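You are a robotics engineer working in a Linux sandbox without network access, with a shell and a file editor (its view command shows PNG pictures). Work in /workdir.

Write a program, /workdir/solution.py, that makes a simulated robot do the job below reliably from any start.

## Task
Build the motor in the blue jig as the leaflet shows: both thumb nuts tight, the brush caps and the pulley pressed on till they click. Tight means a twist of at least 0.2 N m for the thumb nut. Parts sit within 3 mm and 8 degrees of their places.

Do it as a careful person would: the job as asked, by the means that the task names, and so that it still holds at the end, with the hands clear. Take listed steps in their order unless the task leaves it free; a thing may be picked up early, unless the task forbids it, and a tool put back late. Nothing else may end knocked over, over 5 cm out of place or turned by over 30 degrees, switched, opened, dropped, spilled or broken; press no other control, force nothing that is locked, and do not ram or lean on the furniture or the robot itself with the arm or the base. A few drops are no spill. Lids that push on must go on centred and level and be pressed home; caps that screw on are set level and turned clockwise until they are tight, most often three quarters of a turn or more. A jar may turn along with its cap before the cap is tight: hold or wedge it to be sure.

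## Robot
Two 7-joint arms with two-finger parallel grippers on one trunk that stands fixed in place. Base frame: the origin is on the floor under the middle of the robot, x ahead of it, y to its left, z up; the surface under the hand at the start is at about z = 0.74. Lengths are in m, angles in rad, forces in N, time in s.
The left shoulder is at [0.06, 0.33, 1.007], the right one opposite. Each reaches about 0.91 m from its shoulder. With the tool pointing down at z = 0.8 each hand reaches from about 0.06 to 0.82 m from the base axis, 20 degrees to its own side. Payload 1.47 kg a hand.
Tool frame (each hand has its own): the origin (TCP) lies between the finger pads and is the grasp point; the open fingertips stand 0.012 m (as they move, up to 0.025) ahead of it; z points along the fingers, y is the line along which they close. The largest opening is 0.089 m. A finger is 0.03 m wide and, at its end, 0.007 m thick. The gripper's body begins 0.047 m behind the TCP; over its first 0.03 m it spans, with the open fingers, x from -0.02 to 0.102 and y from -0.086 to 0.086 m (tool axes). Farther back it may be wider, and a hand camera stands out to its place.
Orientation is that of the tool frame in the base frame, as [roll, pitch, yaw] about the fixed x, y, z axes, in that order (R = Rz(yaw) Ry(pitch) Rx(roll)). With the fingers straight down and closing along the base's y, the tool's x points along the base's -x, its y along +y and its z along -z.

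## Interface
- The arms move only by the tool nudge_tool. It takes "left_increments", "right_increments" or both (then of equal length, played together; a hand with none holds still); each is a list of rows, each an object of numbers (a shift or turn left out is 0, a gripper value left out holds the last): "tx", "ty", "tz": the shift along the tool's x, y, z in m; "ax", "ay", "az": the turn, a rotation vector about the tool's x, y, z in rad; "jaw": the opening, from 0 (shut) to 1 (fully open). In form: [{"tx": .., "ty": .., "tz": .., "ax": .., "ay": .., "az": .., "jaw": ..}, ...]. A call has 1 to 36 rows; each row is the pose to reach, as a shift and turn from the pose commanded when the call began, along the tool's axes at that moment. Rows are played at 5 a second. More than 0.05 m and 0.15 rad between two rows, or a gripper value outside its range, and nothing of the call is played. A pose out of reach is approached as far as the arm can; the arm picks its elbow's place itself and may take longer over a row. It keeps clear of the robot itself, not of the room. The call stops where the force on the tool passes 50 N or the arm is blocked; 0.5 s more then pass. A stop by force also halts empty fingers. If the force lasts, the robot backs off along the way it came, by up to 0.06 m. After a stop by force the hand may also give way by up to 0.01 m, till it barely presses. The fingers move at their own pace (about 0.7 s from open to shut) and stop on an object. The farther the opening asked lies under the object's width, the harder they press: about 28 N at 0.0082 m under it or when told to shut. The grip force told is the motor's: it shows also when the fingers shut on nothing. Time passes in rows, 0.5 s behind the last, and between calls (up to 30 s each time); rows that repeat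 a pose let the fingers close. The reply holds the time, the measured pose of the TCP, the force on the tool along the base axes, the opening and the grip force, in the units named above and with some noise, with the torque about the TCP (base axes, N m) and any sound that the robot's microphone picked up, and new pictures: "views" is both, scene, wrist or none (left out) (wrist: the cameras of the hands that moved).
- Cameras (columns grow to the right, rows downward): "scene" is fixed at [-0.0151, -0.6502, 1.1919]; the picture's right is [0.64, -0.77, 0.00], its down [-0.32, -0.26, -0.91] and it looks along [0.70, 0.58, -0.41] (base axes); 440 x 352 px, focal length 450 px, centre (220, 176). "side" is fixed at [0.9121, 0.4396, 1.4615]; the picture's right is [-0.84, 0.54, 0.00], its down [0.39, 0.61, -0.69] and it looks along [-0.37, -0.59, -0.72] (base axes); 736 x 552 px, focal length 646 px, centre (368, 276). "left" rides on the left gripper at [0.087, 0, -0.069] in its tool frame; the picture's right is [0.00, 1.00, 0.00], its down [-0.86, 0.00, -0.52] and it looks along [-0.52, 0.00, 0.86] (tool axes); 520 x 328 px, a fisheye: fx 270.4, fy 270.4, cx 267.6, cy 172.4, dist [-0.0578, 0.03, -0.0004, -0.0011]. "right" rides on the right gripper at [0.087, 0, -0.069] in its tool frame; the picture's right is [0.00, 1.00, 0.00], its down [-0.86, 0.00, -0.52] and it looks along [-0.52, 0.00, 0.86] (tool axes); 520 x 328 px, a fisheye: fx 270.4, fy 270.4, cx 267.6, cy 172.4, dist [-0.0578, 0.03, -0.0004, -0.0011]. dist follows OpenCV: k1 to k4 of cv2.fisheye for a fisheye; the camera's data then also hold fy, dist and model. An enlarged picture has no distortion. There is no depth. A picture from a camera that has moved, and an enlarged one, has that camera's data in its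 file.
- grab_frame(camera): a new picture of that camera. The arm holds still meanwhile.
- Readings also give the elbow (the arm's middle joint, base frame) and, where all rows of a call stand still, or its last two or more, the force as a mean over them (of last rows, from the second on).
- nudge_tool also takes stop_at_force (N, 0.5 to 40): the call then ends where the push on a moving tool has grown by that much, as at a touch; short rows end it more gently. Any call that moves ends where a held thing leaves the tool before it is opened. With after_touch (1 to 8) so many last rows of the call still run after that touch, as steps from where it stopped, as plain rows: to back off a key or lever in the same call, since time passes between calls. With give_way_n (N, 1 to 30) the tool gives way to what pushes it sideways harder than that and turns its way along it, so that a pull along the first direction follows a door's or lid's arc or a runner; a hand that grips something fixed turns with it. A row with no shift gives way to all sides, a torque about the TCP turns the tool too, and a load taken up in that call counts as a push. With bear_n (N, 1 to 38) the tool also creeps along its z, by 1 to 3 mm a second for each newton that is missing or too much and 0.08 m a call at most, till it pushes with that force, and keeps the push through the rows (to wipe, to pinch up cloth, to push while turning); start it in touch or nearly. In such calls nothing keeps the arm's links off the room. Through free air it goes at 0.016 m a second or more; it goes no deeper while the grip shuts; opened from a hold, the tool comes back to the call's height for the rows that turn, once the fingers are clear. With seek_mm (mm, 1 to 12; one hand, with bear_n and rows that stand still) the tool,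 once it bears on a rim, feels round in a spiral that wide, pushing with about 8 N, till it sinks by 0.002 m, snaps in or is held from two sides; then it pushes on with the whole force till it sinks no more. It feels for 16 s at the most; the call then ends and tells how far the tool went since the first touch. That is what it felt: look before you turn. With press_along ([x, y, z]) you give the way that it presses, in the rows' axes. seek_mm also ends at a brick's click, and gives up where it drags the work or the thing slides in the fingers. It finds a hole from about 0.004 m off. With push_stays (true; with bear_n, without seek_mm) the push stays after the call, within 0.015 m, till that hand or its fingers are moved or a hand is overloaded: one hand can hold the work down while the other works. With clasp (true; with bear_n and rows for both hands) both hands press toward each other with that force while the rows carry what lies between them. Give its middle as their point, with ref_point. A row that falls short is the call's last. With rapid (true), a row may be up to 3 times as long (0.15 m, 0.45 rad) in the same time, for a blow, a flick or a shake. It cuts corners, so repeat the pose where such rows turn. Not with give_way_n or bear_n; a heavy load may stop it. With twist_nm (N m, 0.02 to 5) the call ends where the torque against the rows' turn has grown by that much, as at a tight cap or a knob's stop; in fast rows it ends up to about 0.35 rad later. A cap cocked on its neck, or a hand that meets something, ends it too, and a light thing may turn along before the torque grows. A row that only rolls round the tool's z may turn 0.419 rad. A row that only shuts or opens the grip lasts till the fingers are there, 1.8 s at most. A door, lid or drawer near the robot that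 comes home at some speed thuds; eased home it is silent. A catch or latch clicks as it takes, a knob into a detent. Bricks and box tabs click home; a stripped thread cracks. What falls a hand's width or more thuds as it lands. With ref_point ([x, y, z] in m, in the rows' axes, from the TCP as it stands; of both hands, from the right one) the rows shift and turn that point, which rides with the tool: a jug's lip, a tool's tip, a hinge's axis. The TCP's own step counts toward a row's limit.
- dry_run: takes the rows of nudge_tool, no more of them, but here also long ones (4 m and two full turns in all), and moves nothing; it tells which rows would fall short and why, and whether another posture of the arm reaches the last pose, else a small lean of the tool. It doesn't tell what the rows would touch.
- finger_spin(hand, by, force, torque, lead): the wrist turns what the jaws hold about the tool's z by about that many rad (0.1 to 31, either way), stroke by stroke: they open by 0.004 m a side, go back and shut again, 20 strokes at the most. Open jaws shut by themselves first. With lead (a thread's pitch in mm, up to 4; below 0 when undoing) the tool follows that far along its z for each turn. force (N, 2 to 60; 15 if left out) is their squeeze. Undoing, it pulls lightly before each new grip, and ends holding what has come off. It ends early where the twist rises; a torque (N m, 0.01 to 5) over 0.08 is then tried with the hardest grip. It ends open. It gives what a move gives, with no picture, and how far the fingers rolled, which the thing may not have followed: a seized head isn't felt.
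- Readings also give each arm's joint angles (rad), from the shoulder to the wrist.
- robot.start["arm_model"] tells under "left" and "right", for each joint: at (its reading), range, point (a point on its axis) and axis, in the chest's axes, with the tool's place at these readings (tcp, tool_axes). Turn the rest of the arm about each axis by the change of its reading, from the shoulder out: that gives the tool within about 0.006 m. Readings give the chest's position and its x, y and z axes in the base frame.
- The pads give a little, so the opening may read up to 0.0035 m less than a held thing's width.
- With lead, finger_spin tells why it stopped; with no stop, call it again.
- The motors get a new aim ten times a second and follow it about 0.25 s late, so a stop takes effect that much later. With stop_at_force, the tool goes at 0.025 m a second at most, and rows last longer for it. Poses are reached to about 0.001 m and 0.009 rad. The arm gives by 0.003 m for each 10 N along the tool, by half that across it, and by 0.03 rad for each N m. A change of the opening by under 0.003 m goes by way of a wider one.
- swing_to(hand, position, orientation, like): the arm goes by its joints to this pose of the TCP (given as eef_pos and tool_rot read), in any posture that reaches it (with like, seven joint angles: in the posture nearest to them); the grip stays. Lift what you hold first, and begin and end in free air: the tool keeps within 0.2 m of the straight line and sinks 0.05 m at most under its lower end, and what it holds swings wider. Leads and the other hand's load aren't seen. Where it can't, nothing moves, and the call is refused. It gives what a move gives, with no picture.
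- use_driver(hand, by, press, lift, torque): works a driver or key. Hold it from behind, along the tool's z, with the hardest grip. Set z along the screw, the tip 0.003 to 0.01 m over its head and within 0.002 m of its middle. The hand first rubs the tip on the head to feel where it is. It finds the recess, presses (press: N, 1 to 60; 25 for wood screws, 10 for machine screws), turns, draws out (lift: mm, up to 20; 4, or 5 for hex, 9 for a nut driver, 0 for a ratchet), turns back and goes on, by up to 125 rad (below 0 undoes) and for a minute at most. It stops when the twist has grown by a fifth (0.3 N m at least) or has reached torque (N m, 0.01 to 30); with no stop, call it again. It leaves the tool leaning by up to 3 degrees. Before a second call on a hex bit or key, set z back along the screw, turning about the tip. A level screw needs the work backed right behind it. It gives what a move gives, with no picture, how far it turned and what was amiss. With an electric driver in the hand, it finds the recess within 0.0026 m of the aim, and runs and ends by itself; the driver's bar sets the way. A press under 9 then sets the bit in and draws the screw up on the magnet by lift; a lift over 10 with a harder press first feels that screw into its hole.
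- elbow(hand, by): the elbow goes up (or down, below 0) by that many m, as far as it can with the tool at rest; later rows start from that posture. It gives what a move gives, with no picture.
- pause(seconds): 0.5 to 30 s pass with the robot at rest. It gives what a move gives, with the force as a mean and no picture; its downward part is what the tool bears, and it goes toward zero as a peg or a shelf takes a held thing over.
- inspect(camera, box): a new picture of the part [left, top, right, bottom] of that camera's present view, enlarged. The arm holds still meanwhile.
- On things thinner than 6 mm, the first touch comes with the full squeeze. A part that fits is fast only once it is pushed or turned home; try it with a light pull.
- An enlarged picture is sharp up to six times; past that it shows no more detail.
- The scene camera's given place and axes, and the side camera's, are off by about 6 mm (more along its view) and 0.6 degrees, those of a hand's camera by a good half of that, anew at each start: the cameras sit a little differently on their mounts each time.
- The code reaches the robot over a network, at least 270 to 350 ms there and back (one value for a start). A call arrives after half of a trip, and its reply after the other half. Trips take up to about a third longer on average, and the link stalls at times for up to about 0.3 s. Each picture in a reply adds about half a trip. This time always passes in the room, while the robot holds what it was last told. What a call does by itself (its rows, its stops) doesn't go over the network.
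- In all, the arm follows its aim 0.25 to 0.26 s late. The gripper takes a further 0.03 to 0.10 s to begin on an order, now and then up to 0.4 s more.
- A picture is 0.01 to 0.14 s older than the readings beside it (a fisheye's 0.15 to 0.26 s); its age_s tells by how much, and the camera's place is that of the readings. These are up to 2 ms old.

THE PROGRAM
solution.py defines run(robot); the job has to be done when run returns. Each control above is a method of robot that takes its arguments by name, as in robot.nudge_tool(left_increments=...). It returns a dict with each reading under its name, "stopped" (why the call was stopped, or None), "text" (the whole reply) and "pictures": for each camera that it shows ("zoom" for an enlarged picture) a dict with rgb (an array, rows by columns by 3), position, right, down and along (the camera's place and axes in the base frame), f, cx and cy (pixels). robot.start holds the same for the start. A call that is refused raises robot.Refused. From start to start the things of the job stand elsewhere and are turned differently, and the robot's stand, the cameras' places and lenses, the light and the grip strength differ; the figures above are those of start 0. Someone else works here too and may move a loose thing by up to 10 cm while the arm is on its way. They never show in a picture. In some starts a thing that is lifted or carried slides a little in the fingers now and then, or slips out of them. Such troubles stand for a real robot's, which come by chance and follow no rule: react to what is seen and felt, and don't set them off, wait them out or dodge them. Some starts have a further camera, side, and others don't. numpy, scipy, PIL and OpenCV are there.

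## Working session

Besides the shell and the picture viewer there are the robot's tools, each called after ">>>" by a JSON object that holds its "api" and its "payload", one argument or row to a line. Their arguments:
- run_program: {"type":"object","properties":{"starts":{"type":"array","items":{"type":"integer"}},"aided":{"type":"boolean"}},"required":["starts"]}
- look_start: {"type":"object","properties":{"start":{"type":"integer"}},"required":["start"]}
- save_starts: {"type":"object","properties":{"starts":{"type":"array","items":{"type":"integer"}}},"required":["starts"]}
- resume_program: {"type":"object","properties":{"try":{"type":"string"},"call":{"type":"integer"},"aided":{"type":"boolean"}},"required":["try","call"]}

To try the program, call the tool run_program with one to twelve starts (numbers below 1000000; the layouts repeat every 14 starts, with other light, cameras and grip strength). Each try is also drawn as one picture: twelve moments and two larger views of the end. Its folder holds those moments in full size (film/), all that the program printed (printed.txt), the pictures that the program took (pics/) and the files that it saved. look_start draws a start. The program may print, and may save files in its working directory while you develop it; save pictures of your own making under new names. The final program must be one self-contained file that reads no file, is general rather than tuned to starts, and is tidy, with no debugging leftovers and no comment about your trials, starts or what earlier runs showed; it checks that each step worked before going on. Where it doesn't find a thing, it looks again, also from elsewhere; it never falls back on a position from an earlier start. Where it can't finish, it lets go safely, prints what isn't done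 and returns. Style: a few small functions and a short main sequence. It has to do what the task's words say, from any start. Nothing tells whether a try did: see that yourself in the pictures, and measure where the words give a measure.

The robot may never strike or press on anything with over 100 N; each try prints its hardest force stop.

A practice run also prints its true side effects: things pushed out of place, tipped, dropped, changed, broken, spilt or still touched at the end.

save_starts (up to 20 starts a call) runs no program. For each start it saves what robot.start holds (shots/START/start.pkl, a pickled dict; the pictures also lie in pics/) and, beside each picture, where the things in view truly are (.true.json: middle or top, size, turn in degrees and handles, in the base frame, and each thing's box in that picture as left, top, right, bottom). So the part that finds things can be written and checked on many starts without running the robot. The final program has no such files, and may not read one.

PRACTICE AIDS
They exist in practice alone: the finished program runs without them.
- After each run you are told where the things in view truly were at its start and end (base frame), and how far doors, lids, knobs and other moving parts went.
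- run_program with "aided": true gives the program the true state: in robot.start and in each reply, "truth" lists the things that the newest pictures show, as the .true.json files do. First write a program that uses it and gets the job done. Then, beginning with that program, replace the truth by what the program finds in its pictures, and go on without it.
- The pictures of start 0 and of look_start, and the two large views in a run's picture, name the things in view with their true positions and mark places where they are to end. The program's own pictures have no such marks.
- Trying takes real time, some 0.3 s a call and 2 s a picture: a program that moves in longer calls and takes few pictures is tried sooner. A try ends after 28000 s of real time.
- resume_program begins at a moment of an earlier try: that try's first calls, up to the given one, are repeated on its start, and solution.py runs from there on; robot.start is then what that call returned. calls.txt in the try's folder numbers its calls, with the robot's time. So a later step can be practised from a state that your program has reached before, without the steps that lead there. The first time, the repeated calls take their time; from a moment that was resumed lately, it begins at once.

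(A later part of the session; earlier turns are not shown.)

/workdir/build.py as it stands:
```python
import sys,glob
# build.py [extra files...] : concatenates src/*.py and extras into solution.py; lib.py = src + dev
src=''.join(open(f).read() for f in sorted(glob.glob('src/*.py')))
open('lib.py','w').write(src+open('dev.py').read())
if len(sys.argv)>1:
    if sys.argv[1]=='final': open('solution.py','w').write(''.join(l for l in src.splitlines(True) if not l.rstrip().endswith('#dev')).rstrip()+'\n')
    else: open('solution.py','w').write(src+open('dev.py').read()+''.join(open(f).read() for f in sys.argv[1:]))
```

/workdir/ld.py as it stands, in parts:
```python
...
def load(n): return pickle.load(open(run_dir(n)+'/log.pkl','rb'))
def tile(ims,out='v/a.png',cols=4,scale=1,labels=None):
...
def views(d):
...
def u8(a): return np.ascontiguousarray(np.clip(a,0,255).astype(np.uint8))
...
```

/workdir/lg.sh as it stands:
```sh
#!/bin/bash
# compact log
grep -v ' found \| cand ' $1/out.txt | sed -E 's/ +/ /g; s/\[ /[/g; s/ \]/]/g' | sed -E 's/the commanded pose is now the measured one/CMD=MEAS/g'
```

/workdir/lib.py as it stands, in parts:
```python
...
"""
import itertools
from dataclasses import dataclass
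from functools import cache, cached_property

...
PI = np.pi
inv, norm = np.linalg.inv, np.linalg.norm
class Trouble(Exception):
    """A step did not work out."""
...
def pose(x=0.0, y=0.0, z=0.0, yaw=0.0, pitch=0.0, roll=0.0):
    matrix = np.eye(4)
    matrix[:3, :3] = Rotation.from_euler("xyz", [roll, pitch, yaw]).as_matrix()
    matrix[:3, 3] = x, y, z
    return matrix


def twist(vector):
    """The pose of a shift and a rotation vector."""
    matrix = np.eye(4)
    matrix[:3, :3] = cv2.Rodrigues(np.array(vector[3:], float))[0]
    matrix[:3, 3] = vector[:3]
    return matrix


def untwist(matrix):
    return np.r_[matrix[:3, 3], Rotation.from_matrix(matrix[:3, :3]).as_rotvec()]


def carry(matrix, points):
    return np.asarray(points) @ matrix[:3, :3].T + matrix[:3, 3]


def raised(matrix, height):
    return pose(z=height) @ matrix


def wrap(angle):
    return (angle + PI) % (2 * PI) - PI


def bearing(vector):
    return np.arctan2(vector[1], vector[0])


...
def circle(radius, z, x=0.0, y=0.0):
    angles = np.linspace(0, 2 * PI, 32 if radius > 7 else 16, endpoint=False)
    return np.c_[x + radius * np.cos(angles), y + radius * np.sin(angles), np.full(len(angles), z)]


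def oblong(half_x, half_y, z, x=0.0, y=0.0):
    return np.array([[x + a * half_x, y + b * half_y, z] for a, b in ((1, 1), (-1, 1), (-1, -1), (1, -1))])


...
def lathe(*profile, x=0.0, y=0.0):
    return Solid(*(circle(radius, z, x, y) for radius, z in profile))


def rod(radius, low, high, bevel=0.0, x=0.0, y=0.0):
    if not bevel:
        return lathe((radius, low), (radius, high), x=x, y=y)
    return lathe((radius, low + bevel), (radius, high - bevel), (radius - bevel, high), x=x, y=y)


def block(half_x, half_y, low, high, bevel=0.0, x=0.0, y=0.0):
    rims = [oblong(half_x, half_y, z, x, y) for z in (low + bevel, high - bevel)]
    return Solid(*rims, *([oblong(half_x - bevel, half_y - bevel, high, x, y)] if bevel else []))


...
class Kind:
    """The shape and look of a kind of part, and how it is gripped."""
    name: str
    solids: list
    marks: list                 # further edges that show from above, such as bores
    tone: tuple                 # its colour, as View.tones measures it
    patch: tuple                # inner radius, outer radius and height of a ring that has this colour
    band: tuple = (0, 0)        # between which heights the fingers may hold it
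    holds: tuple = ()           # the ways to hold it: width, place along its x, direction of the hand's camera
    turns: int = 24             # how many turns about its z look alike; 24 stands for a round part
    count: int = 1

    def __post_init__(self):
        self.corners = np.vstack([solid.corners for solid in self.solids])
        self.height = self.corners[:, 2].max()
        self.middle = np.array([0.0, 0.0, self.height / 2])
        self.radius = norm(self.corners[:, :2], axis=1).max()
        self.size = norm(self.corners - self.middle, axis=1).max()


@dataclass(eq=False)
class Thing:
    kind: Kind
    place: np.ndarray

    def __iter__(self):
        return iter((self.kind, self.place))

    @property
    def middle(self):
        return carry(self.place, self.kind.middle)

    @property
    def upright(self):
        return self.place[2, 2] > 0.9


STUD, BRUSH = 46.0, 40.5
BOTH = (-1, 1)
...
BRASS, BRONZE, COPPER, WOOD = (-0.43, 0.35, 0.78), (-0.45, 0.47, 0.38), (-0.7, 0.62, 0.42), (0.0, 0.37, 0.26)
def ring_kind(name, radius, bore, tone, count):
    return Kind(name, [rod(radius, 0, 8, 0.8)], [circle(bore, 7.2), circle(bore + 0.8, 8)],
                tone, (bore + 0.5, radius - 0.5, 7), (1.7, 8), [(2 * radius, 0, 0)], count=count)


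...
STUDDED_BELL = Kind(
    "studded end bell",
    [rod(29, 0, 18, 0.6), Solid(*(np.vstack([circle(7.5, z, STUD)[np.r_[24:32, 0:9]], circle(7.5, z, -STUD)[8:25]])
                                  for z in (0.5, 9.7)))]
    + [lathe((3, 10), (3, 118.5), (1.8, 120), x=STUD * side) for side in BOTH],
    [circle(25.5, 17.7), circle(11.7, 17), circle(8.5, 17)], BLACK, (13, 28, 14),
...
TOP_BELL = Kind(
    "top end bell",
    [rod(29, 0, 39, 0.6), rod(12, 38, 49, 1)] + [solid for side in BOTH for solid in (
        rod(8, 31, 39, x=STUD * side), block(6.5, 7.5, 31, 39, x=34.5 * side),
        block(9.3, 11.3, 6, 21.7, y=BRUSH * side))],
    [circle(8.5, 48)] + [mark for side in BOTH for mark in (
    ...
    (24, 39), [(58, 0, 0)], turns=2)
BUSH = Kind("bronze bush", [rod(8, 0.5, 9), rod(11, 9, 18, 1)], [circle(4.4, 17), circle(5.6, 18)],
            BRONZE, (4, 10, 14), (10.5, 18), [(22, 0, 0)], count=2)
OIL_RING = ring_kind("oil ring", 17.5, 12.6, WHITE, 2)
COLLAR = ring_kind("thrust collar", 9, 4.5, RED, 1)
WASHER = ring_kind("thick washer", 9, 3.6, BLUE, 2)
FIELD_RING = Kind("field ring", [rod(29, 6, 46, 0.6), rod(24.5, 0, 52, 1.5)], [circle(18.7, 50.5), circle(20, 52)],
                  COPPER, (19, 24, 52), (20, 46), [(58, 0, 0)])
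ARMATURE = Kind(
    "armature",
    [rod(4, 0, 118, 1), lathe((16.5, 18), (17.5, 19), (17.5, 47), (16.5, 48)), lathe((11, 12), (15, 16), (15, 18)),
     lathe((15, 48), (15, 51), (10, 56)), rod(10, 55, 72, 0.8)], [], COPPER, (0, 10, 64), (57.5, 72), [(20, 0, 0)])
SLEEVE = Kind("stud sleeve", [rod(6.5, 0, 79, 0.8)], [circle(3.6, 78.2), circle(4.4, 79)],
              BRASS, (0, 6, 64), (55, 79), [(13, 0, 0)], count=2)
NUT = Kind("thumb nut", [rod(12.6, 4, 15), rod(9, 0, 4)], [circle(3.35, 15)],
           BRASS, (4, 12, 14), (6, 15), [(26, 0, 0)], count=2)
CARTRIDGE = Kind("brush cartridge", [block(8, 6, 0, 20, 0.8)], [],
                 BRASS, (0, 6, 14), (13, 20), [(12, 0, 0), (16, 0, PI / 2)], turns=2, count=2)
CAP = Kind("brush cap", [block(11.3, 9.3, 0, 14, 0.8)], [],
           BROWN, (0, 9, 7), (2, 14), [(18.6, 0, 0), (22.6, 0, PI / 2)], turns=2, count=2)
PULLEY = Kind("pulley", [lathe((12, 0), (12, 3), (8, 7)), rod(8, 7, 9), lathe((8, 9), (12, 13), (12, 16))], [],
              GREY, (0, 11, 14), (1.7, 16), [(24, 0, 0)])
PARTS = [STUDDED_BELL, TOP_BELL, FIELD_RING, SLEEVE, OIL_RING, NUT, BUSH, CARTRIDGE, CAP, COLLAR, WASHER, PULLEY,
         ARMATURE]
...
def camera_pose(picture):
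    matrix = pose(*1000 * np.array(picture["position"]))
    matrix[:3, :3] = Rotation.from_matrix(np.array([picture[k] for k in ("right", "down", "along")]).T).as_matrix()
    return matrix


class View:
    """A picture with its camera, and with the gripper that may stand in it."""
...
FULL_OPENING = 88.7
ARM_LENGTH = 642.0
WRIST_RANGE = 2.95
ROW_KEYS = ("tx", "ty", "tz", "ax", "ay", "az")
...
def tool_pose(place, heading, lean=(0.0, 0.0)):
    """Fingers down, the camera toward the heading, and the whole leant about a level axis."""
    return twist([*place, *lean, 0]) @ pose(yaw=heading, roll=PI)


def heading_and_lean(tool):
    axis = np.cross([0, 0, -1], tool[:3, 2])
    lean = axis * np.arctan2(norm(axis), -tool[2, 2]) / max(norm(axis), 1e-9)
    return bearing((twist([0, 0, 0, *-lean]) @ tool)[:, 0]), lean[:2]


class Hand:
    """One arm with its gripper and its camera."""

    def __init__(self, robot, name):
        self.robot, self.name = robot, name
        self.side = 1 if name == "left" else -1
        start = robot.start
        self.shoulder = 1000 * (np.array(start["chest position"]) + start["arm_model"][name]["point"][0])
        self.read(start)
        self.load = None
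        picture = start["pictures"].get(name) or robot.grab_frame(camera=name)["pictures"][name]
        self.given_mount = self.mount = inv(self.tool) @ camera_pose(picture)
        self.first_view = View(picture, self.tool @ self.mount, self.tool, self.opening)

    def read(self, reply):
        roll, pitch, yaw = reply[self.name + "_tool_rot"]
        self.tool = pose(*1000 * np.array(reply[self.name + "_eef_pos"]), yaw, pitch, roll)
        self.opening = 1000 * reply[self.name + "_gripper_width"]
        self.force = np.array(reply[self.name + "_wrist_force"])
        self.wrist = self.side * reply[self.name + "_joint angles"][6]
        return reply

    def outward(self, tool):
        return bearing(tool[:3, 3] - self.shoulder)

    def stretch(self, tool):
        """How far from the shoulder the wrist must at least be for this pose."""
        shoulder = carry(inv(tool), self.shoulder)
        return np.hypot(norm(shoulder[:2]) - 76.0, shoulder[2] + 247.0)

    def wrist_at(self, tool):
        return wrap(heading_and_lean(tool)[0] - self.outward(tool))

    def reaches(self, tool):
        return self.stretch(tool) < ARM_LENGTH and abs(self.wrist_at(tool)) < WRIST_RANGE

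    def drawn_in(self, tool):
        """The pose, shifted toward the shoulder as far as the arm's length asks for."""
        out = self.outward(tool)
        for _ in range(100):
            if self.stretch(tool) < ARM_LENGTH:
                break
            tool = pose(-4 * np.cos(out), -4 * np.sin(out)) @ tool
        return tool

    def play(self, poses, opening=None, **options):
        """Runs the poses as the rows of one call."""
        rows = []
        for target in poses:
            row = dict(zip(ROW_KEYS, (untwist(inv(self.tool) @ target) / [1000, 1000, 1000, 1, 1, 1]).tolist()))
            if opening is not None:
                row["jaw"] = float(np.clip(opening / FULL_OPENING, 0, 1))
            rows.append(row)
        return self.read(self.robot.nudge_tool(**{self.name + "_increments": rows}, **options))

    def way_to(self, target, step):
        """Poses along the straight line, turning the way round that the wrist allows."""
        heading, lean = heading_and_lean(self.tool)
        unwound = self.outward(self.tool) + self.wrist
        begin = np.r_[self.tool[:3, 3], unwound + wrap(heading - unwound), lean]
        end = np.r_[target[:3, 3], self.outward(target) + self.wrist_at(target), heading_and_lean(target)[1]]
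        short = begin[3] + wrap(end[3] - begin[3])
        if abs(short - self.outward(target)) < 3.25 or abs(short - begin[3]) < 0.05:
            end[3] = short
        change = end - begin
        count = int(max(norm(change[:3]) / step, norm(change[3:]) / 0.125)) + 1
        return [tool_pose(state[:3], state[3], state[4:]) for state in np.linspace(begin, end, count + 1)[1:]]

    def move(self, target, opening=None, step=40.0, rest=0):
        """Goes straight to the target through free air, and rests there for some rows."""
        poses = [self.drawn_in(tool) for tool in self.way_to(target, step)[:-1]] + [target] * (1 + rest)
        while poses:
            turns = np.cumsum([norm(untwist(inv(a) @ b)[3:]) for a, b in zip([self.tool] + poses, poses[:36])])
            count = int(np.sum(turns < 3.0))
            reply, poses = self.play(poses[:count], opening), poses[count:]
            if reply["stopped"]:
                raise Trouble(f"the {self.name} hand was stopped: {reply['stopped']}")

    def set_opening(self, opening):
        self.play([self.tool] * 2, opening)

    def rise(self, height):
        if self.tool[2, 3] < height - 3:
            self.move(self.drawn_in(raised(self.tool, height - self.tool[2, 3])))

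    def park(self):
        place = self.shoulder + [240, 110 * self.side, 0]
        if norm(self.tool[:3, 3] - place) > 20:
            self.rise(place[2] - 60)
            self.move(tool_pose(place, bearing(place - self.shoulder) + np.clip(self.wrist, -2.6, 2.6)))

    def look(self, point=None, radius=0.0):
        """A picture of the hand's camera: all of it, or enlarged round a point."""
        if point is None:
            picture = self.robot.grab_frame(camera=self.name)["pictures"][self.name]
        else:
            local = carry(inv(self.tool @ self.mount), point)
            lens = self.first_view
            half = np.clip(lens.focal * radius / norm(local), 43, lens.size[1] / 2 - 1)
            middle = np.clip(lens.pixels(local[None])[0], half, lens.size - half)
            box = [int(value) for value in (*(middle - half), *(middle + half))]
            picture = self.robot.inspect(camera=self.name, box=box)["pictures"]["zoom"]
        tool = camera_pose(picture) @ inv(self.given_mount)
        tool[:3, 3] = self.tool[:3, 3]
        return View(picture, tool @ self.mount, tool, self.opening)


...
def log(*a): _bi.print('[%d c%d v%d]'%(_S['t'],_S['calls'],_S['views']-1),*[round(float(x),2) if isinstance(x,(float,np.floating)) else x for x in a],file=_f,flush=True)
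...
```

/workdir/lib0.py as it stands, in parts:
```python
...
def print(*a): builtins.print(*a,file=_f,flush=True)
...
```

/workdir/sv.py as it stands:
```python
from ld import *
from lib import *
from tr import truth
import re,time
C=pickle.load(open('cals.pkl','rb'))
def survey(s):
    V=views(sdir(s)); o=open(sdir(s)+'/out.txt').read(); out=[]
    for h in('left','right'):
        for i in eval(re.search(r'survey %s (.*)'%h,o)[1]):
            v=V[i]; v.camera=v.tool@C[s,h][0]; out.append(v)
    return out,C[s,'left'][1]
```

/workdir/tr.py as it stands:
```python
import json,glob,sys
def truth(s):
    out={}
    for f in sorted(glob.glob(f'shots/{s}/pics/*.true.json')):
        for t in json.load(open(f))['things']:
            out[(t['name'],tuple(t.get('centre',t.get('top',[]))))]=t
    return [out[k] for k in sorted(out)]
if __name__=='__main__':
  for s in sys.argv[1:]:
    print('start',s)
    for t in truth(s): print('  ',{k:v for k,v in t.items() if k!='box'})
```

View /workdir/start0/pics/000_side.png

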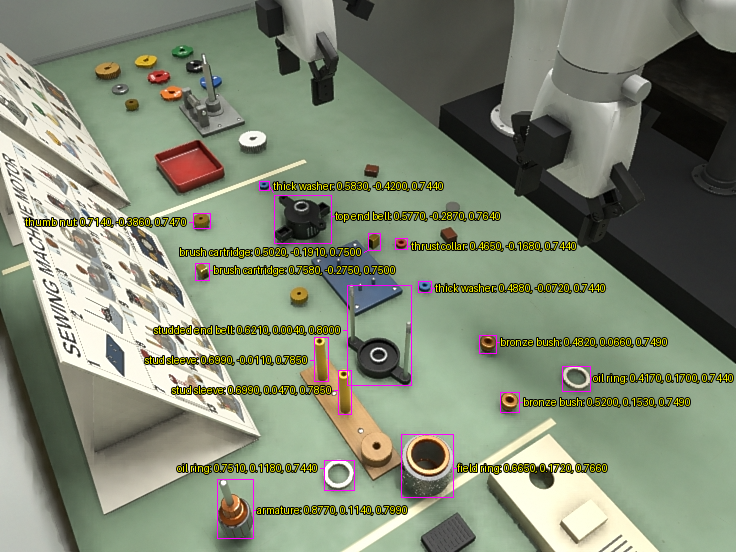

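```bash
cd /workdir && ls runs/010_start13 runs/010_start13/film | head -60; cat runs/010_start13/printed.txt | tail -5; sed -n 345,353p runs/010_start13/calls.txt | cut -c1-250; cat x_mot.py; cat runs/011_start9/out.txt | cut -c1-220 | tail -22; cat plant.py mk.py wl.py; python3 -c "
import pickle,glob
s=pickle.load(open(sorted(glob.glob('shots/*/start.pkl'))[0],'rb'))
print(s['arm_model']['left'])"
```

```text
runs/010_start13:
calls.txt
film
film.png
out.txt
pics
printed.txt
solution.py
state111.pkl
state130.pkl
state149.pkl
state168.pkl
state188.pkl
state210.pkl
state229.pkl
state251.pkl
state273.pkl
state293.pkl
state312.pkl
state331.pkl
state355.pkl
state380.pkl
state403.pkl
state424.pkl
state445.pkl
state72.pkl
state93.pkl
views.pkl

runs/010_start13/film:
00_0s.png
01_41s.png
02_83s.png
03_111s.png
04_183s.png
05_257s.png
06_369s.png
07_506s.png
08_779s.png
09_1013s.png
10_1200s.png
11_1340s.png
    ~~~~~~~~~~~~~~^^^^^^
  File "solution.py", line 982, in fit_part
    plan, thing = min((option for option in options if option[0]), key=lambda option: option[0].cost)
                  ~~~^^^^^^^^^^^^^^^^^^^^^^^^^^^^^^^^^^^^^^^^^^^^^^^^^^^^^^^^^^^^^^^^^^^^^^^^^^^^^^^^
ValueError: min() iterable argument is empty
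345 608.4 s inspect
346 609.8 s nudge_tool
347 612.7 s nudge_tool
348 673.8 s finger_spin
349 733.5 s finger_spin
350 779.0 s finger_spin
351 808.0 s finger_spin
352 859.3 s finger_spin
353 860.7 s nudge_tool
def run(robot):
    robot=Spy(robot); H=[Hand(robot,n) for n in('left','right')]
    D=[1,1,1,1e3,1e3,1e3]
    for h in H:
        for o in H:
            if o is not h: o.park()
        st=dict(aim=h.tool.copy())
        def play(P,tag,**k):
            rows=[dict(zip(ROW_KEYS,(untwist(inv(st['aim'])@t)/[1e3,1e3,1e3,1,1,1]).tolist())) for t in P]
            r=h.read(robot.nudge_tool(**{h.name+'_increments':rows},**k)); st['aim']=P[-1]
            e=np.r_[(h.tool-P[-1])[:3,3],untwist(h.tool@inv(P[-1]))[3:]*1e3]
            log(tag,e.round(1),np.array(r[h.name+'_joint angles']) if tag in('go','20') else '')
        for k,(x,y,w) in enumerate([(564,0,2.5),(400,200,1),(564,-100,-1),(700,200,0),(350,0,-2),(564,0,2.5)]):
            T=tool_pose((x,y*h.side,940),0); T=tool_pose(T[:3,3],h.outward(T)-h.side*w)
            if k==3:
                r=h.read(robot.swing_to(hand=h.name,position=(T[:3,3]/1e3).tolist(),orientation=Rotation.from_matrix(T[:3,:3]).as_euler('xyz').tolist(),like=[-h.side*h.outward(T),.5,0,1.8,0,1,h.side*h.wrist_at(T)])); st['aim']=T
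                log('swing',untwist(inv(T)@h.tool)*D,r[h.name+'_joint angles'])
            else: play(h.way_to(T,40)[:36],'go')
            a=lambda *z:[raised(st['aim'],q) for q in z]
            play(a(-20,-40),'20')
            play(a(0,0,0),'rest')
            play(a(-3),'3')
            play(a(-3),'3')
            if k in(0,3):
                play(a(-5,-10,-15),'5s',stop_at_force=6)
                play(a(-3,-6,-9),'3s',stop_at_force=6)
                play(a(-1.5,-3,-4.5),'1.5s',stop_at_force=6)
                play(a(3,0),'bob')
                play(a(6,0),'bob6')
            play(h.way_to(T,30),'up')
[122 c74 v1] 20 [-0.7 -0.5 -0.2  3.1  2.7 -5.4] [0.2  0.7  0.   1.23 0.   1.21 0.  ]
[123 c75 v1] rest [-0.7 -0.5 -0.2  3.1  2.7 -5.4] 
[124 c76 v1] 3 [-0.7 -0.6 -0.9  3.1  2.7 -5.4] 
[125 c77 v1] 3 [ 0.5  0.5 -0.4  3.1  2.7 -5.4] 
[127 c78 v1] 5s [ 0.3  0.2  0.2  3.1  2.7 -5.4] 
[128 c79 v1] 3s [-0.4  0.8  0.2  3.1  2.7 -5.4] 
[130 c80 v1] 1.5s [-1.   0.3 -0.4  3.1  2.7 -5.4] 
[131 c81 v1] bob [-1.  -0.4  0.   3.1  2.7 -5.4] 
[132 c82 v1] bob6 [-0.1 -1.1  0.   3.1  2.7 -5.4] 
[134 c83 v1] up [ 5.   2.   0.3  3.5  0.7 -5.4] 
[138 c84 v1] go [ 0.7 -1.4  0.6  3.3 -2.5  0.2] [ 0.68 -0.07  0.16  2.2   0.02  1.01  1.98]
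[139 c85 v1] 20 [-0.5 -1.  -0.7  2.5 -0.6  2.2] [ 0.68 -0.02  0.17  2.27  0.01  0.89  1.99]
[140 c86 v1] rest [-0.7 -1.  -0.6  2.5 -0.6  2.2] 
[141 c87 v1] 3 [ 0.5  0.2 -0.3  2.5 -0.6  2.2] 
[142 c88 v1] 3 [-0.7  0.2 -0.1  2.5 -0.6  2.2] 
[144 c89 v1] up [ 0.5  1.5 -1.5  5.1 -1.6  2.2] 
[151 c90 v1] go [-0.2  0.6  0.1  0.8  3.   1.3] [ 0.32  0.5   0.34  1.48 -0.17  1.2  -2.4 ]
[153 c91 v1] 20 [ 1.  -0.6  0.  -0.5  2.  -2.7] [ 0.31  0.53  0.34  1.54 -0.19  1.1  -2.39]
[154 c92 v1] rest [ 0.4 -0.7 -0.6  0.8  4.  -0.7] 
[155 c93 v1] 3 [ 0.7 -0.4 -1.1  0.8  4.  -2.7] 
[157 c94 v1] 3 [ 0.7 -0.4 -0.1  0.8  4.  -2.7] 
[158 c95 v1] up [-1.2 -0.4 -0.1  0.8  4.  -2.7] 
from wl import *
import warnings; warnings.simplefilter('ignore')
class R: pass
for s in map(int,sys.argv[1:]):
    c,g,t=world(s); r=R(); r.start=pickle.load(open('shots/%d/start.pkl'%s,'rb')); H=[Hand(r,n) for n in('left','right')]
    motor=raised(t[-1].place,10); tb=t[-1].place[2,3]; built=[]; out=[]; t0=time.time()
    for x in t[:-1]:
        if x.upright: x.place[2,3]=740+6*(x.kind is SLEEVE)+10*covers(t[-1],x.middle)
    for st in LEAFLET:
        seats=[raised(motor@q,st.drop) for q in st.seats]
        for _ in st.seats:
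            op=[(plan_move(H,Relief(c,g,[y for y in t+built if y is not x]),740,x,seats),x) for x in t if x.kind is st.kind]
            p,x=min(op,key=lambda o:o[0].cost if o[0] else 1e9); t.remove(x)
            G=p.goal if p else seats[0]; seats=[q for q in seats if apart(q,G)>5]; built.append(Thing(st.kind,raised(G,-st.drop)))
            if not p: out.append('%s NONE'%st.kind.name)
            elif p.cost>3.5 or abs(short(p.grip)[4])>1: out.append('%s %s %.1f l%.0f'%(st.kind.name[-8:],p.hand.name[0],p.cost,-short(p.grip)[4]))
    print(s,round(time.time()-t0),'; '.join(out),flush=True)
from sv import *
import lib
lib.log=lambda *a:None
for s in map(int,sys.argv[1:]):
    V,J=survey(s)
    ch=Chart(V,740,(290,J[1,3]-460),(920,J[1,3]+460)); things=[]
    for k in PARTS+[SOCKET]:
        c=[x for x in ch.candidates(k,things) if x[0]>.5 and abs(x[1].middle[1]-J[1,3])<385]
        if not c and k is ARMATURE: c=ch.candidates(k,things,[pose(pitch=PI/2)]); print(s,'lying',[(x[0],short(x[1].place),x[1].middle) for x in c[:2]])
        if len(c)!=k.count: print(s,k.name,len(c))
        things+=[x[1] for x in c[:k.count]]
    things.append(Thing(JIG,J))
    pickle.dump((ch.grid[0,0],ground_of(ch,things),[(t.kind.name,t.place) for t in things]),open('v/w%d.pkl'%s,'wb'))
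from sv import *
K={k.name:k for k in PARTS+[SOCKET,JIG]}
def world(s):
    c,g,t=pickle.load(open('v/w%d.pkl'%s,'rb')); return c,g,[Thing(K[n],p) for n,p in t]
{'at': [0.47857, -0.06405, 0.05655, 2.00748, 0.00384, 1.19817, -2.6077], 'range': [[-3.05433, 3.05433], [-2.02458, 2.05949], [-3.05433, 3.05433], [-0.05236, 3.15905], [-3.05433, 3.05433], [-1.65806, 3.10669], [-3.05433, 3.05433]], 'point': [[0.06, 0.33, 0.0], [0.06, 0.33, 0.0], [0.0433, 0.3386, 0.2924], [0.0884, 0.3119, 0.2958], [0.3872, 0.1351, 0.2433], [0.3872, 0.1351, 0.2433], [0.4526, 0.0964, 0.1463]], 'axis': [[0.0, 0.0, -1.0], [0.4605, 0.8876, 0.0], [0.0569, -0.0295, -0.9979], [0.5098, 0.8603, 0.0036], [-0.8019, 0.4737, 0.364], [0.5086, 0.861, 0.0], [0.0, -0.0001, 1.0]], 'slides': [False, False, False, False, False, False, False], 'tcp': [0.4526, 0.0964, -0.0035], 'tool_axes': [[-1.0, -0.0003, 0.0], [-0.0003, 1.0, 0.0001], [0.0, 0.0001, -1.0]]}
```

```bash
cd /workdir && cat > t.py <<'E'
from ld import *
V=views('runs/010_start13')
print([V[i].rgb.shape for i in (116,117,120,138,140,144)])
tile([u8(V[i].rgb) for i in (116,120,40,138,143,144)],cols=3,scale=0.8)
E
python3 t.py
```

```text
[(520, 520, 3), (520, 520, 3), (520, 520, 3), (520, 520, 3), (520, 520, 3), (520, 520, 3)]
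```

View /workdir/v/a.png

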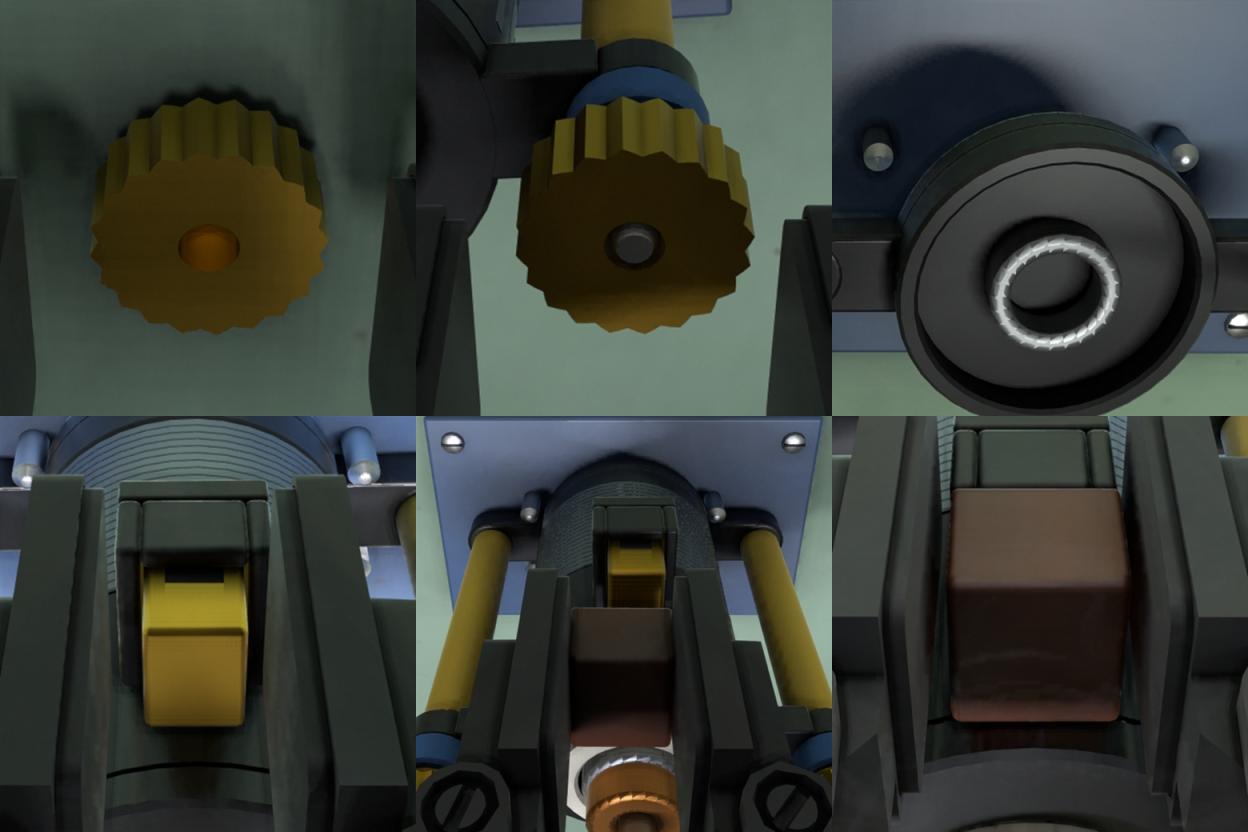

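```bash
cd /workdir && for s in 2 6 8 12; do echo == $s; bash lg.sh runs/010_start$s | grep -A1 -B2 ' > ' | cut -c1-420 | tail -9; done; cat sv.py; sed -n 1,40p rect.py
```

```text
== 2
--
[439 c209 v74] closed 12.9 [0.3 -0.9 0.2]
[439 c210 v75] held 0.93 [-0.32 -0.22 -0.06 -0.19 -0.09 -0.23] free 0.96 [-0.44 0.28 -0.36 0.28 -0. 0.]
[446 c213 v75] > nudge_tool ['left hand out of reach, approached as far as the arm can: row 12 (row 12: joint 1 at its end (1 is at the shoulder); short by 0.011 m and 0.105 rad)'] 
[448 c214 v75] > nudge_tool ['left hand out of reach, approached as far as the arm can: row 2 (row 2: joint 1 at its end (1 is at the shoulder); short by 0.007 m and 0.052 rad)'] 
[448 c215 v76] load 0.94 [0.06 0.03 0. 0. 0. -0.] free 0.94 [-0.13 -0.1 -0.3 -0.08 -0.14 -0.]
[448 c216 v77] guide stud 0.85 [-0.74 -2.32 0.] [563.51 -47.6 749.91 0. 0. 0.]
[450 c217 v77] > nudge_tool ['left hand out of reach, approached as far as the arm can: row 2 (row 2: joint 1 at its end (1 is at the shoulder); short by 0.006 m and 0.052 rad)'] 
[450 c217 v77] over [-3.89 -38.16 -125.97 -0.3 0.07 -20.93] [0.1 -1.2 -0.9]
== 6
[150 c86 v40] guide jig 0.97 [0.37 0.04 -0.] [564.15 54.89 739.92 0. 0. 89.99]
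[152 c87 v40] over [-0.35 -0.9 -23.6 0.26 0.34 -0.23] [0.2 -0.6 -1.3]
[156 c88 v40] > nudge_tool ["stopped in row 13 (left hand): the force on the tool changed by as much as was asked; the commanded pose now lies on the row's line, as far along as the tool got"] STOPPED:stopped in row 13 (left hand): the force on the tool changed by as much as was asked; the commanded pose now lies on the row's line, as far along as the tool got
[156 c88 v40] down [0.64 0.34 -0.21 -0.14 0.06 -0.23] [0.6 -0.31 -0.7]
--
[246 c145 v59] guide studded end bell 0.94 [0.72 -0.68 -0.01] [564.55 53.16 749.92 0. 0. -89.33]
[248 c146 v59] over [0.09 0.47 -18.2 0.12 -0.05 -0.13] [0.2 -0.2 -3.1]
[252 c147 v59] > nudge_tool ["stopped in row 12 (left hand): the force on the tool changed by as much as was asked; the commanded pose now lies on the row's line, as far along as the tool got"] STOPPED:stopped in row 12 (left hand): the force on the tool changed by as much as was asked; the commanded pose now lies on the row's line, as far along as the tool got
[252 c147 v59] down [-0.47 0.11 0.1 0.12 -0.05 -0.13] [0.48 -0.41 2.]
== 8
[229 c131 v54] sits 0.93 [-1.18 -0.07 9. 0. 0. 135.64] z 0.58 1.47
[229 c131 v54] STEP field ring right 1.32 grip [0. 0. 41.2 180. 0. 0.] from [457.24 130.54 739.54 0. 0. 45.] to [563.65 -144.32 761.54 0. 0. 60.02]
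[233 c133 v54] > nudge_tool ['right hand out of reach, approached as far as the arm can: row 8 (row 8: joint 1 at its end (1 is at the shoulder); short by 0.034 m and 0.0 rad)'] 
[233 c134 v55] sight field ring 0.65 [-0.15 -0.32 0.]
[235 c135 v55] > nudge_tool ['right hand out of reach, approached as far as the arm can: row 1 (row 1: joint 1 at its end (1 is at the shoulder); short by 0.016 m and 0.0 rad)'] 
[235 c136 v56] sight field ring 0.67 [-0.11 -0.04 0.]
[238 c137 v56] > nudge_tool ['right hand out of reach, approached as far as the arm can: row 6 (row 6: joint 1 at its end (1 is at the shoulder); short by 0.003 m and 0.0 rad)'] 
[238 c137 v56] at [-10.83 25.81 -109.27 0.09 -0.11 0.31]
== 12
[141 c79 v37] closed 5.6 [0.2 0.7 -0.6]
[141 c80 v38] held 0.84 [0.64 1.37 0.95 0.01 -0.19 -0.3] free 0.89 [-0.22 -0.11 0.01 -0.1 0.48 -0.35]
[146 c83 v38] > nudge_tool ['stopped in row 1 (left hand): the held thing left the tool; CMD=MEAS'] STOPPED:stopped in row 1 (left hand): the held thing left the tool; CMD=MEAS
from ld import *
from lib import *
from tr import truth
import re,time
C=pickle.load(open('cals.pkl','rb'))
def survey(s):
    V=views(sdir(s)); o=open(sdir(s)+'/out.txt').read(); out=[]
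    for h in('left','right'):
        for i in eval(re.search(r'survey %s (.*)'%h,o)[1]):
            v=V[i]; v.camera=v.tool@C[s,h][0]; out.append(v)
    return out,C[s,'left'][1]
from sv import *
import lib
lib.log=lambda *a:None
for s in map(int,sys.argv[1:]):
    V,J=survey(s); t=time.time()
    ch=Chart(V,740,(290,J[1,3]-385),(920,J[1,3]+385)); things=[]; out=[]
    for k in PARTS+[SOCKET]:
        c=ch.candidates(k,things); things+=[x[1] for x in c[:k.count]]
        e=[]
        for m,th in c[:k.count]:
            d=[th.middle-np.array(q['centre'])*1e3 for q in truth(s) if q['name']==k.name]
            e.append('%.0f'%min(map(norm,d)) if d else 'z%.0f'%(th.place[2,3]-740))
        out.append('%s %s|%s e%s'%(k.name[-9:],' '.join('%.2f'%x[0] for x in c[:k.count]),'%.2f'%c[k.count][0] if len(c)>k.count else '-',','.join(e)))
    print(s,round(time.time()-t),'; '.join(out).replace('0.','.'),flush=True)
```

```bash
cd /workdir && cp -r src src_old && python3 - <<'E'
import re
p='src/b_parts.py'; s=open(p).read()
s=s.replace('''    count: int = 1

    def __post_init__''','''    count: int = 1
    reversible: bool = False    # whether it is the same upside down

    def __post_init__''')
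s=s.replace('''        self.size = norm(self.corners - self.middle, axis=1).max()
''','''        self.size = norm(self.corners - self.middle, axis=1).max()

    @cached_property
    def toppled(self):
        """The attitudes other than upright in which it can come to rest."""
        weights = [ConvexHull(solid.corners).volume for solid in self.solids]
        centre = np.average([solid.corners[[0, -1], 2].mean() for solid in self.solids], weights=weights)
        attitudes = []
        for spin in [pose(), pose(yaw=PI / 2)][:1 + (self.turns == 2)]:
            hull = ConvexHull(carry(spin, self.corners)[:, ::2] - [0, centre])
            for ends, (x, z, depth) in zip(hull.points[hull.simplices], hull.equations):
                back, front = np.sort(ends @ [z, -x])
                if x > -0.01 and min(-back, front) > -0.05 * depth and -0.99 < z < (0.99 if self.reversible else 2):
                    attitudes.append(pose(pitch=np.arccos(-z)) @ spin)
        return attitudes

    def resting(self, attitude):
        """The attitude, with the part's middle over the origin and its lowest point at z = 0."""
        lowest = min(0.0, carry(attitude, self.corners)[:, 2].min())
        return pose(*-carry(attitude, self.middle)[:2], -lowest) @ attitude
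''')
s=s.replace("[(2 * radius, 0, 0)], count=count)","[(2 * radius, 0, 0)], count=count, reversible=True)")
s=s.replace('''[rod(8, 0.5, 9), rod(11, 9, 18, 1)], [circle(4.4, 17), circle(5.6, 18)],
            BRONZE, (4, 10, 14), (10.5, 18)''','''[rod(8, 0.5, 9), rod(11, 9, 18, 1)], [circle(4.4, 17), circle(5.6, 18)],
            BRONZE, (4, 10, 14), (11.3, 18)''')
s=s.replace("(20, 46), [(58, 0, 0)])","(20, 46), [(58, 0, 0)], reversible=True)")
s=s.replace("[(13, 0, 0)], count=2)","[(13, 0, 0)], count=2, reversible=True)")
s=s.replace("(0, 6, 14), (13, 20)","(0, 6, 14), (12, 20)")
s=s.rstrip()+'''

# The upper ends of what parts are slipped over or into, with the origin at the top.
STUD_TIP = Kind("stud", [lathe((3, -20), (3, -1.5), (1.8, 0))], [])
SHAFT_TIP = Kind("shaft", [rod(4, -20, 0, 1)], [])
BOX_TOP = Kind("brush box", [block(11.3, 9.3, -16, -0.3)], [oblong(8.6, 6.6, -0.3)])
CARTRIDGE_TOP = Kind("cartridge", [block(8, 6, -20, 0, 0.8)], [])
SOCKET_TOP = Kind("socket", [rod(19, -19, 0, 1)], [circle(4.6, -1), circle(5.6, 0)])


@dataclass(eq=False)
class Seat:
    """A place for a part, and the way down to it."""
    kind: Kind
    place: np.ndarray
    entry: float = 0.0      # how high over its place the part meets another one
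    guide: Kind = None      # what it meets there
    short: float = 0.0      # the last bit of the way, over which it drops, is screwed or is pressed


# The leaflet's steps, with the places in the frame of the motor.
LEAFLET = [
    Seat(STUDDED_BELL, pose(), 20),
    Seat(BUSH, pose(z=8), 10),
    Seat(OIL_RING, pose(z=10), 16, short=8),
    Seat(FIELD_RING, pose(z=12), 8),
    Seat(ARMATURE, pose(z=10), 38),
    Seat(COLLAR, pose(z=82), 46, SHAFT_TIP),
    *(Seat(SLEEVE, pose(STUD * side, 0, 10), 110, STUD_TIP) for side in BOTH),
    Seat(TOP_BELL, pose(z=58), 34),
    Seat(OIL_RING, pose(z=97), 10),
    Seat(BUSH, pose(z=97), 31, SHAFT_TIP),
    *(Seat(WASHER, pose(STUD * side, 0, 97), 23, STUD_TIP) for side in BOTH),
    *(Seat(NUT, pose(STUD * side, 0, 105), 15, STUD_TIP, short=6) for side in BOTH),
    *(Seat(CARTRIDGE, pose(0, BRUSH * side, 70, PI / 2), 10, BOX_TOP) for side in BOTH),
    *(Seat(CAP, pose(0, BRUSH * side, 80, PI / 2), 10, CARTRIDGE_TOP, short=7) for side in BOTH),
    Seat(PULLEY, pose(z=116), 12, SHAFT_TIP, short=9),
]


'''
s=s.replace('''    tone: tuple                 # its''','''    tone: tuple = ()            # its''').replace('''    patch: tuple                # inner''','''    patch: tuple = ()           # inner''')
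open(p,'w').write(s)
p='src/a_geom.py'; s=open(p).read()
s=s.replace("import itertools\n","import itertools\nimport re\n")
open(p,'w').write(s)

p='src/d_hand.py'; s=open(p).read()
a=s.index('class Hand:'); b=s.index('    def look(')
s=s[:a].replace("ARM_LENGTH = 642.0","ARM_LENGTH = 644.0")+'''class Hand:
    """One arm with its gripper and its camera."""

    def __init__(self, robot, name):
        self.robot, self.name = robot, name
        self.side = 1 if name == "left" else -1
        self.load, self.clicked = None, False
        start = self.read(robot.start)
        self.aim = self.tool
        self.shoulder = 1000 * (np.array(start["chest position"]) + start["arm_model"][name]["point"][0])
        picture = start["pictures"].get(name) or robot.grab_frame(camera=name)["pictures"][name]
        self.given_mount = self.mount = inv(self.tool) @ camera_pose(picture)
        self.first_view = View(picture, self.tool @ self.mount, self.tool, self.opening)

    def read(self, reply):
        roll, pitch, yaw = reply[self.name + "_tool_rot"]
        self.tool = pose(*1000 * np.array(reply[self.name + "_eef_pos"]), yaw, pitch, roll)
        self.opening = 1000 * reply[self.name + "_gripper_width"]
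        self.force = np.array(reply[self.name + "_wrist_force"])
        self.torque = np.array(reply[self.name + "_torque"])  #dev
        self.joints = np.array(reply[self.name + "_joint angles"])
        self.wrist = self.side * self.joints[6]
        self.clicked |= bool(re.search("heard:.*(snap|click)", reply["text"]))
        return reply

    def outward(self, tool):
        return bearing(tool[:3, 3] - self.shoulder)

    def stretch(self, tool):
        """How far from the shoulder the wrist must at least be for this pose."""
        x, y, z = (self.shoulder - tool[:3, 3]) @ tool[:3, :3]
        return np.hypot(np.hypot(x, y) - 76.0, z + 247.0)

    def wrist_at(self, tool):
        return wrap(heading_and_lean(tool)[0] - self.outward(tool))

    def reaches(self, tool):
        return self.stretch(tool) < ARM_LENGTH - 4 and abs(self.wrist_at(tool)) < WRIST_RANGE

    def upright_at(self, point, wrist=None):
        """Fingers down at a point, with the wrist at an angle or about as it is."""
        wrist = np.clip(self.wrist, -2.6, 2.6) if wrist is None else wrist
        return tool_pose(point, bearing(point - self.shoulder) + wrist)

    def drawn_in(self, tool):
        """The pose, shifted toward the shoulder as far as the arm's length asks for."""
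        out = self.outward(tool)
        for _ in range(100):
            if self.stretch(tool) < ARM_LENGTH:
                break
            tool = pose(-4 * np.cos(out), -4 * np.sin(out)) @ tool
        return tool

    def play(self, poses, opening=None, **options):
        """Runs the poses as the rows of one call. Returns why it was stopped, or None."""
        steps = np.array([untwist(inv(self.aim) @ target) for target in poses]) / [1000, 1000, 1000, 1, 1, 1]
        steps[:, 5] = np.unwrap(steps[:, 5])
        jaw = {} if opening is None else {"jaw": float(np.clip(opening / FULL_OPENING, 0, 1))}
        rows = [dict(zip(ROW_KEYS, step), **jaw) for step in steps.round(7).tolist()]
        reply = self.read(self.robot.nudge_tool(**{self.name + "_increments": rows}, **options))
        if reply["stopped"] or "bear_n" in options or "out of reach" in reply["text"] or not self.is_at(poses[-1], 12):
            self.aim = self.tool
        else:
            # The hand lands a little off at random, so one reading tells only part of where it is aimed.
            self.aim = poses[-1] @ twist(untwist(inv(poses[-1]) @ self.tool) * 0.35 * (norm(self.force) < 6))
        if self.load and (self.opening < 2 or "left the tool" in reply["text"]):
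            name, self.load = self.load.kind.name, None
            raise Trouble(f"the {name} slipped out of the fingers")
        return reply["stopped"]

    def is_at(self, tool, within=5.0):
        miss = untwist(inv(tool) @ self.tool)
        return max(norm(miss[:3]), 150 * norm(miss[3:])) < within

    def way(self, targets, step):
        """Poses along straight lines through the targets, turning the way round that the wrist allows."""
        heading, lean = heading_and_lean(self.aim)
        unwound = self.outward(self.aim) + self.wrist
        states = [np.r_[self.aim[:3, 3], unwound + wrap(heading - unwound), lean]]
        for target in targets:
            heading, lean = heading_and_lean(target)
            turn = wrap(heading - states[-1][3])
            if abs(turn) > 0.1 and abs(states[-1][3] + turn - self.outward(target)) > 3.2:
                turn = self.outward(target) + self.wrist_at(target) - states[-1][3]
            end = np.r_[target[:3, 3], states[-1][3] + turn, lean]
            count = max(norm((end - states[-1])[:3]) / step, norm((end - states[-1])[3:]) / 0.12)
            if count > 0.02 or target is targets[-1]:
                states += [*np.linspace(states[-1], end, int(count) + 2)[1:], end]
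        return [self.drawn_in(tool_pose(state[:3], state[3], state[4:])) for state in states[1:]]

    def move(self, *targets, opening=None, step=40.0):
        """Goes through free air from target to target. Tells whether it got to the last one."""
        poses = self.way(targets, step)
        poses.append(end := poses[-1])
        while poses:
            turns = np.cumsum([norm(untwist(inv(a) @ b)[3:]) for a, b in zip([self.aim] + poses, poses[:36])])
            count = int(np.sum(turns < 3.0))
            if stopped := self.play(poses[:count], opening):
                raise Trouble(f"the {self.name} hand was {stopped}")
            poses = poses[count:] if self.is_at(poses[count - 1], 8) else []
        return self.is_at(end)

    def fly(self, *targets, opening=None):
        """Moves high over the table; where the arm ends up cramped, it swings into an easy posture and comes again."""
        if self.move(*targets, opening=opening) and max(abs(self.joints[[0, 2]])) < 2.75:
            return
        log('  cramped', self.joints)  #dev
        easy = self.upright_at(self.shoulder + [480, -70 * self.side, 60])
        self.move(raised(self.aim, easy[2, 3] - self.aim[2, 3]), easy)
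        self.read(self.robot.swing_to(
            hand=self.name, position=(easy[:3, 3] / 1000).tolist(), orientation=[PI, 0.0, bearing(easy[:, 0])],
            like=[-self.side * self.outward(easy), 0.5, 0, 1.8, 0, 1, self.side * self.wrist_at(easy)]))
        self.aim = self.tool
        if not self.move(*(targets[1:] or targets), opening=opening):
            raise Trouble(f"the {self.name} arm fell short")

    def set_opening(self, opening):
        self.play([self.aim] * 2, opening)

    def roll(self, wrist, opening, step=0.41, **options):
        """Sets the opening, then rolls the wrist to an angle. Returns why it was stopped, or None."""
        angle = self.wrist - wrist
        return self.play([self.aim @ pose(yaw=part) for part in np.linspace(0, angle, int(abs(angle) / step) + 2)],
                         opening, **options)

'''+s[b:]
s=s.replace('''    axis = np.cross([0, 0, -1], tool[:3, 2])
''','''    axis = np.array([tool[1, 2], -tool[0, 2], 0.0])
''')
open(p,'w').write(s)
E
python3 build.py && python3 -c "
from lib import *
for k in PARTS: print(k.name,[(round(np.degrees(np.arccos(a[2,2]))),round(a[1,0])) for a in k.toppled])
"
```

```text
studded end bell [(180, 0), (92, 0), (90, 1), (104, 1)]
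top end bell [(180, 0), (180, 1), (150, 1)]
field ring [(49, 0), (90, 0), (131, 0)]
stud sleeve [(90, 0)]
oil ring [(90, 0)]
thumb nut [(90, 0), (180, 0)]
bronze bush [(72, 0), (180, 0), (90, 0)]
brush cartridge [(90, 0), (180, 0), (90, 1), (180, 1)]
brush cap [(180, 0), (90, 0), (180, 1), (90, 1)]
thrust collar [(90, 0)]
thick washer [(90, 0)]
pulley [(90, 0), (180, 0)]
armature [(90, 0)]
```

```bash
cd /workdir && wc -l src/*.py && sed -n 1,45p src/b_parts.py && grep -n "def " src/d_hand.py
```

```text
  110 src/a_geom.py
  152 src/b_parts.py
  162 src/c_view.py
  176 src/d_hand.py
  161 src/e_find.py
  127 src/f_plan.py
  247 src/g_work.py
 1135 total
# ---------------------------------------------------------------- the parts

@dataclass(eq=False)
class Kind:
    """The shape and look of a kind of part, and how it is gripped."""
    name: str
    solids: list
    marks: list                 # further edges that show from above, such as bores
    tone: tuple = ()            # its colour, as View.tones measures it
    patch: tuple = ()           # inner radius, outer radius and height of a ring that has this colour
    band: tuple = (0, 0)        # between which heights the fingers may hold it
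    holds: tuple = ()           # the ways to hold it: width, place along its x, direction of the hand's camera
    turns: int = 24             # how many turns about its z look alike; 24 stands for a round part
    count: int = 1
    reversible: bool = False    # whether it is the same upside down

    def __post_init__(self):
        self.corners = np.vstack([solid.corners for solid in self.solids])
        self.height = self.corners[:, 2].max()
        self.middle = np.array([0.0, 0.0, self.height / 2])
        self.radius = norm(self.corners[:, :2], axis=1).max()
        self.size = norm(self.corners - self.middle, axis=1).max()

    @cached_property
    def toppled(self):
        """The attitudes other than upright in which it can come to rest."""
        weights = [ConvexHull(solid.corners).volume for solid in self.solids]
        centre = np.average([solid.corners[[0, -1], 2].mean() for solid in self.solids], weights=weights)
        attitudes = []
        for spin in [pose(), pose(yaw=PI / 2)][:1 + (self.turns == 2)]:
            hull = ConvexHull(carry(spin, self.corners)[:, ::2] - [0, centre])
            for ends, (x, z, depth) in zip(hull.points[hull.simplices], hull.equations):
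                back, front = np.sort(ends @ [z, -x])
                if x > -0.01 and min(-back, front) > -0.05 * depth and -0.99 < z < (0.99 if self.reversible else 2):
                    attitudes.append(pose(pitch=np.arccos(-z)) @ spin)
        return attitudes

    def resting(self, attitude):
        """The attitude, with the part's middle over the origin and its lowest point at z = 0."""
        lowest = min(0.0, carry(attitude, self.corners)[:, 2].min())
        return pose(*-carry(attitude, self.middle)[:2], -lowest) @ attitude


@dataclass(eq=False)
class Thing:
9:def tip_length(opening):
14:def finger_boxes(opening):
25:def tool_pose(place, heading, lean=(0.0, 0.0)):
30:def heading_and_lean(tool):
39:    def __init__(self, robot, name):
50:    def read(self, reply):
61:    def outward(self, tool):
64:    def stretch(self, tool):
69:    def wrist_at(self, tool):
72:    def reaches(self, tool):
75:    def upright_at(self, point, wrist=None):
80:    def drawn_in(self, tool):
89:    def play(self, poses, opening=None, **options):
106:    def is_at(self, tool, within=5.0):
110:    def way(self, targets, step):
126:    def move(self, *targets, opening=None, step=40.0):
138:    def fly(self, *targets, opening=None):
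152:    def set_opening(self, opening):
155:    def roll(self, wrist, opening, step=0.41, **options):
161:    def look(self, point=None, radius=0.0):
```

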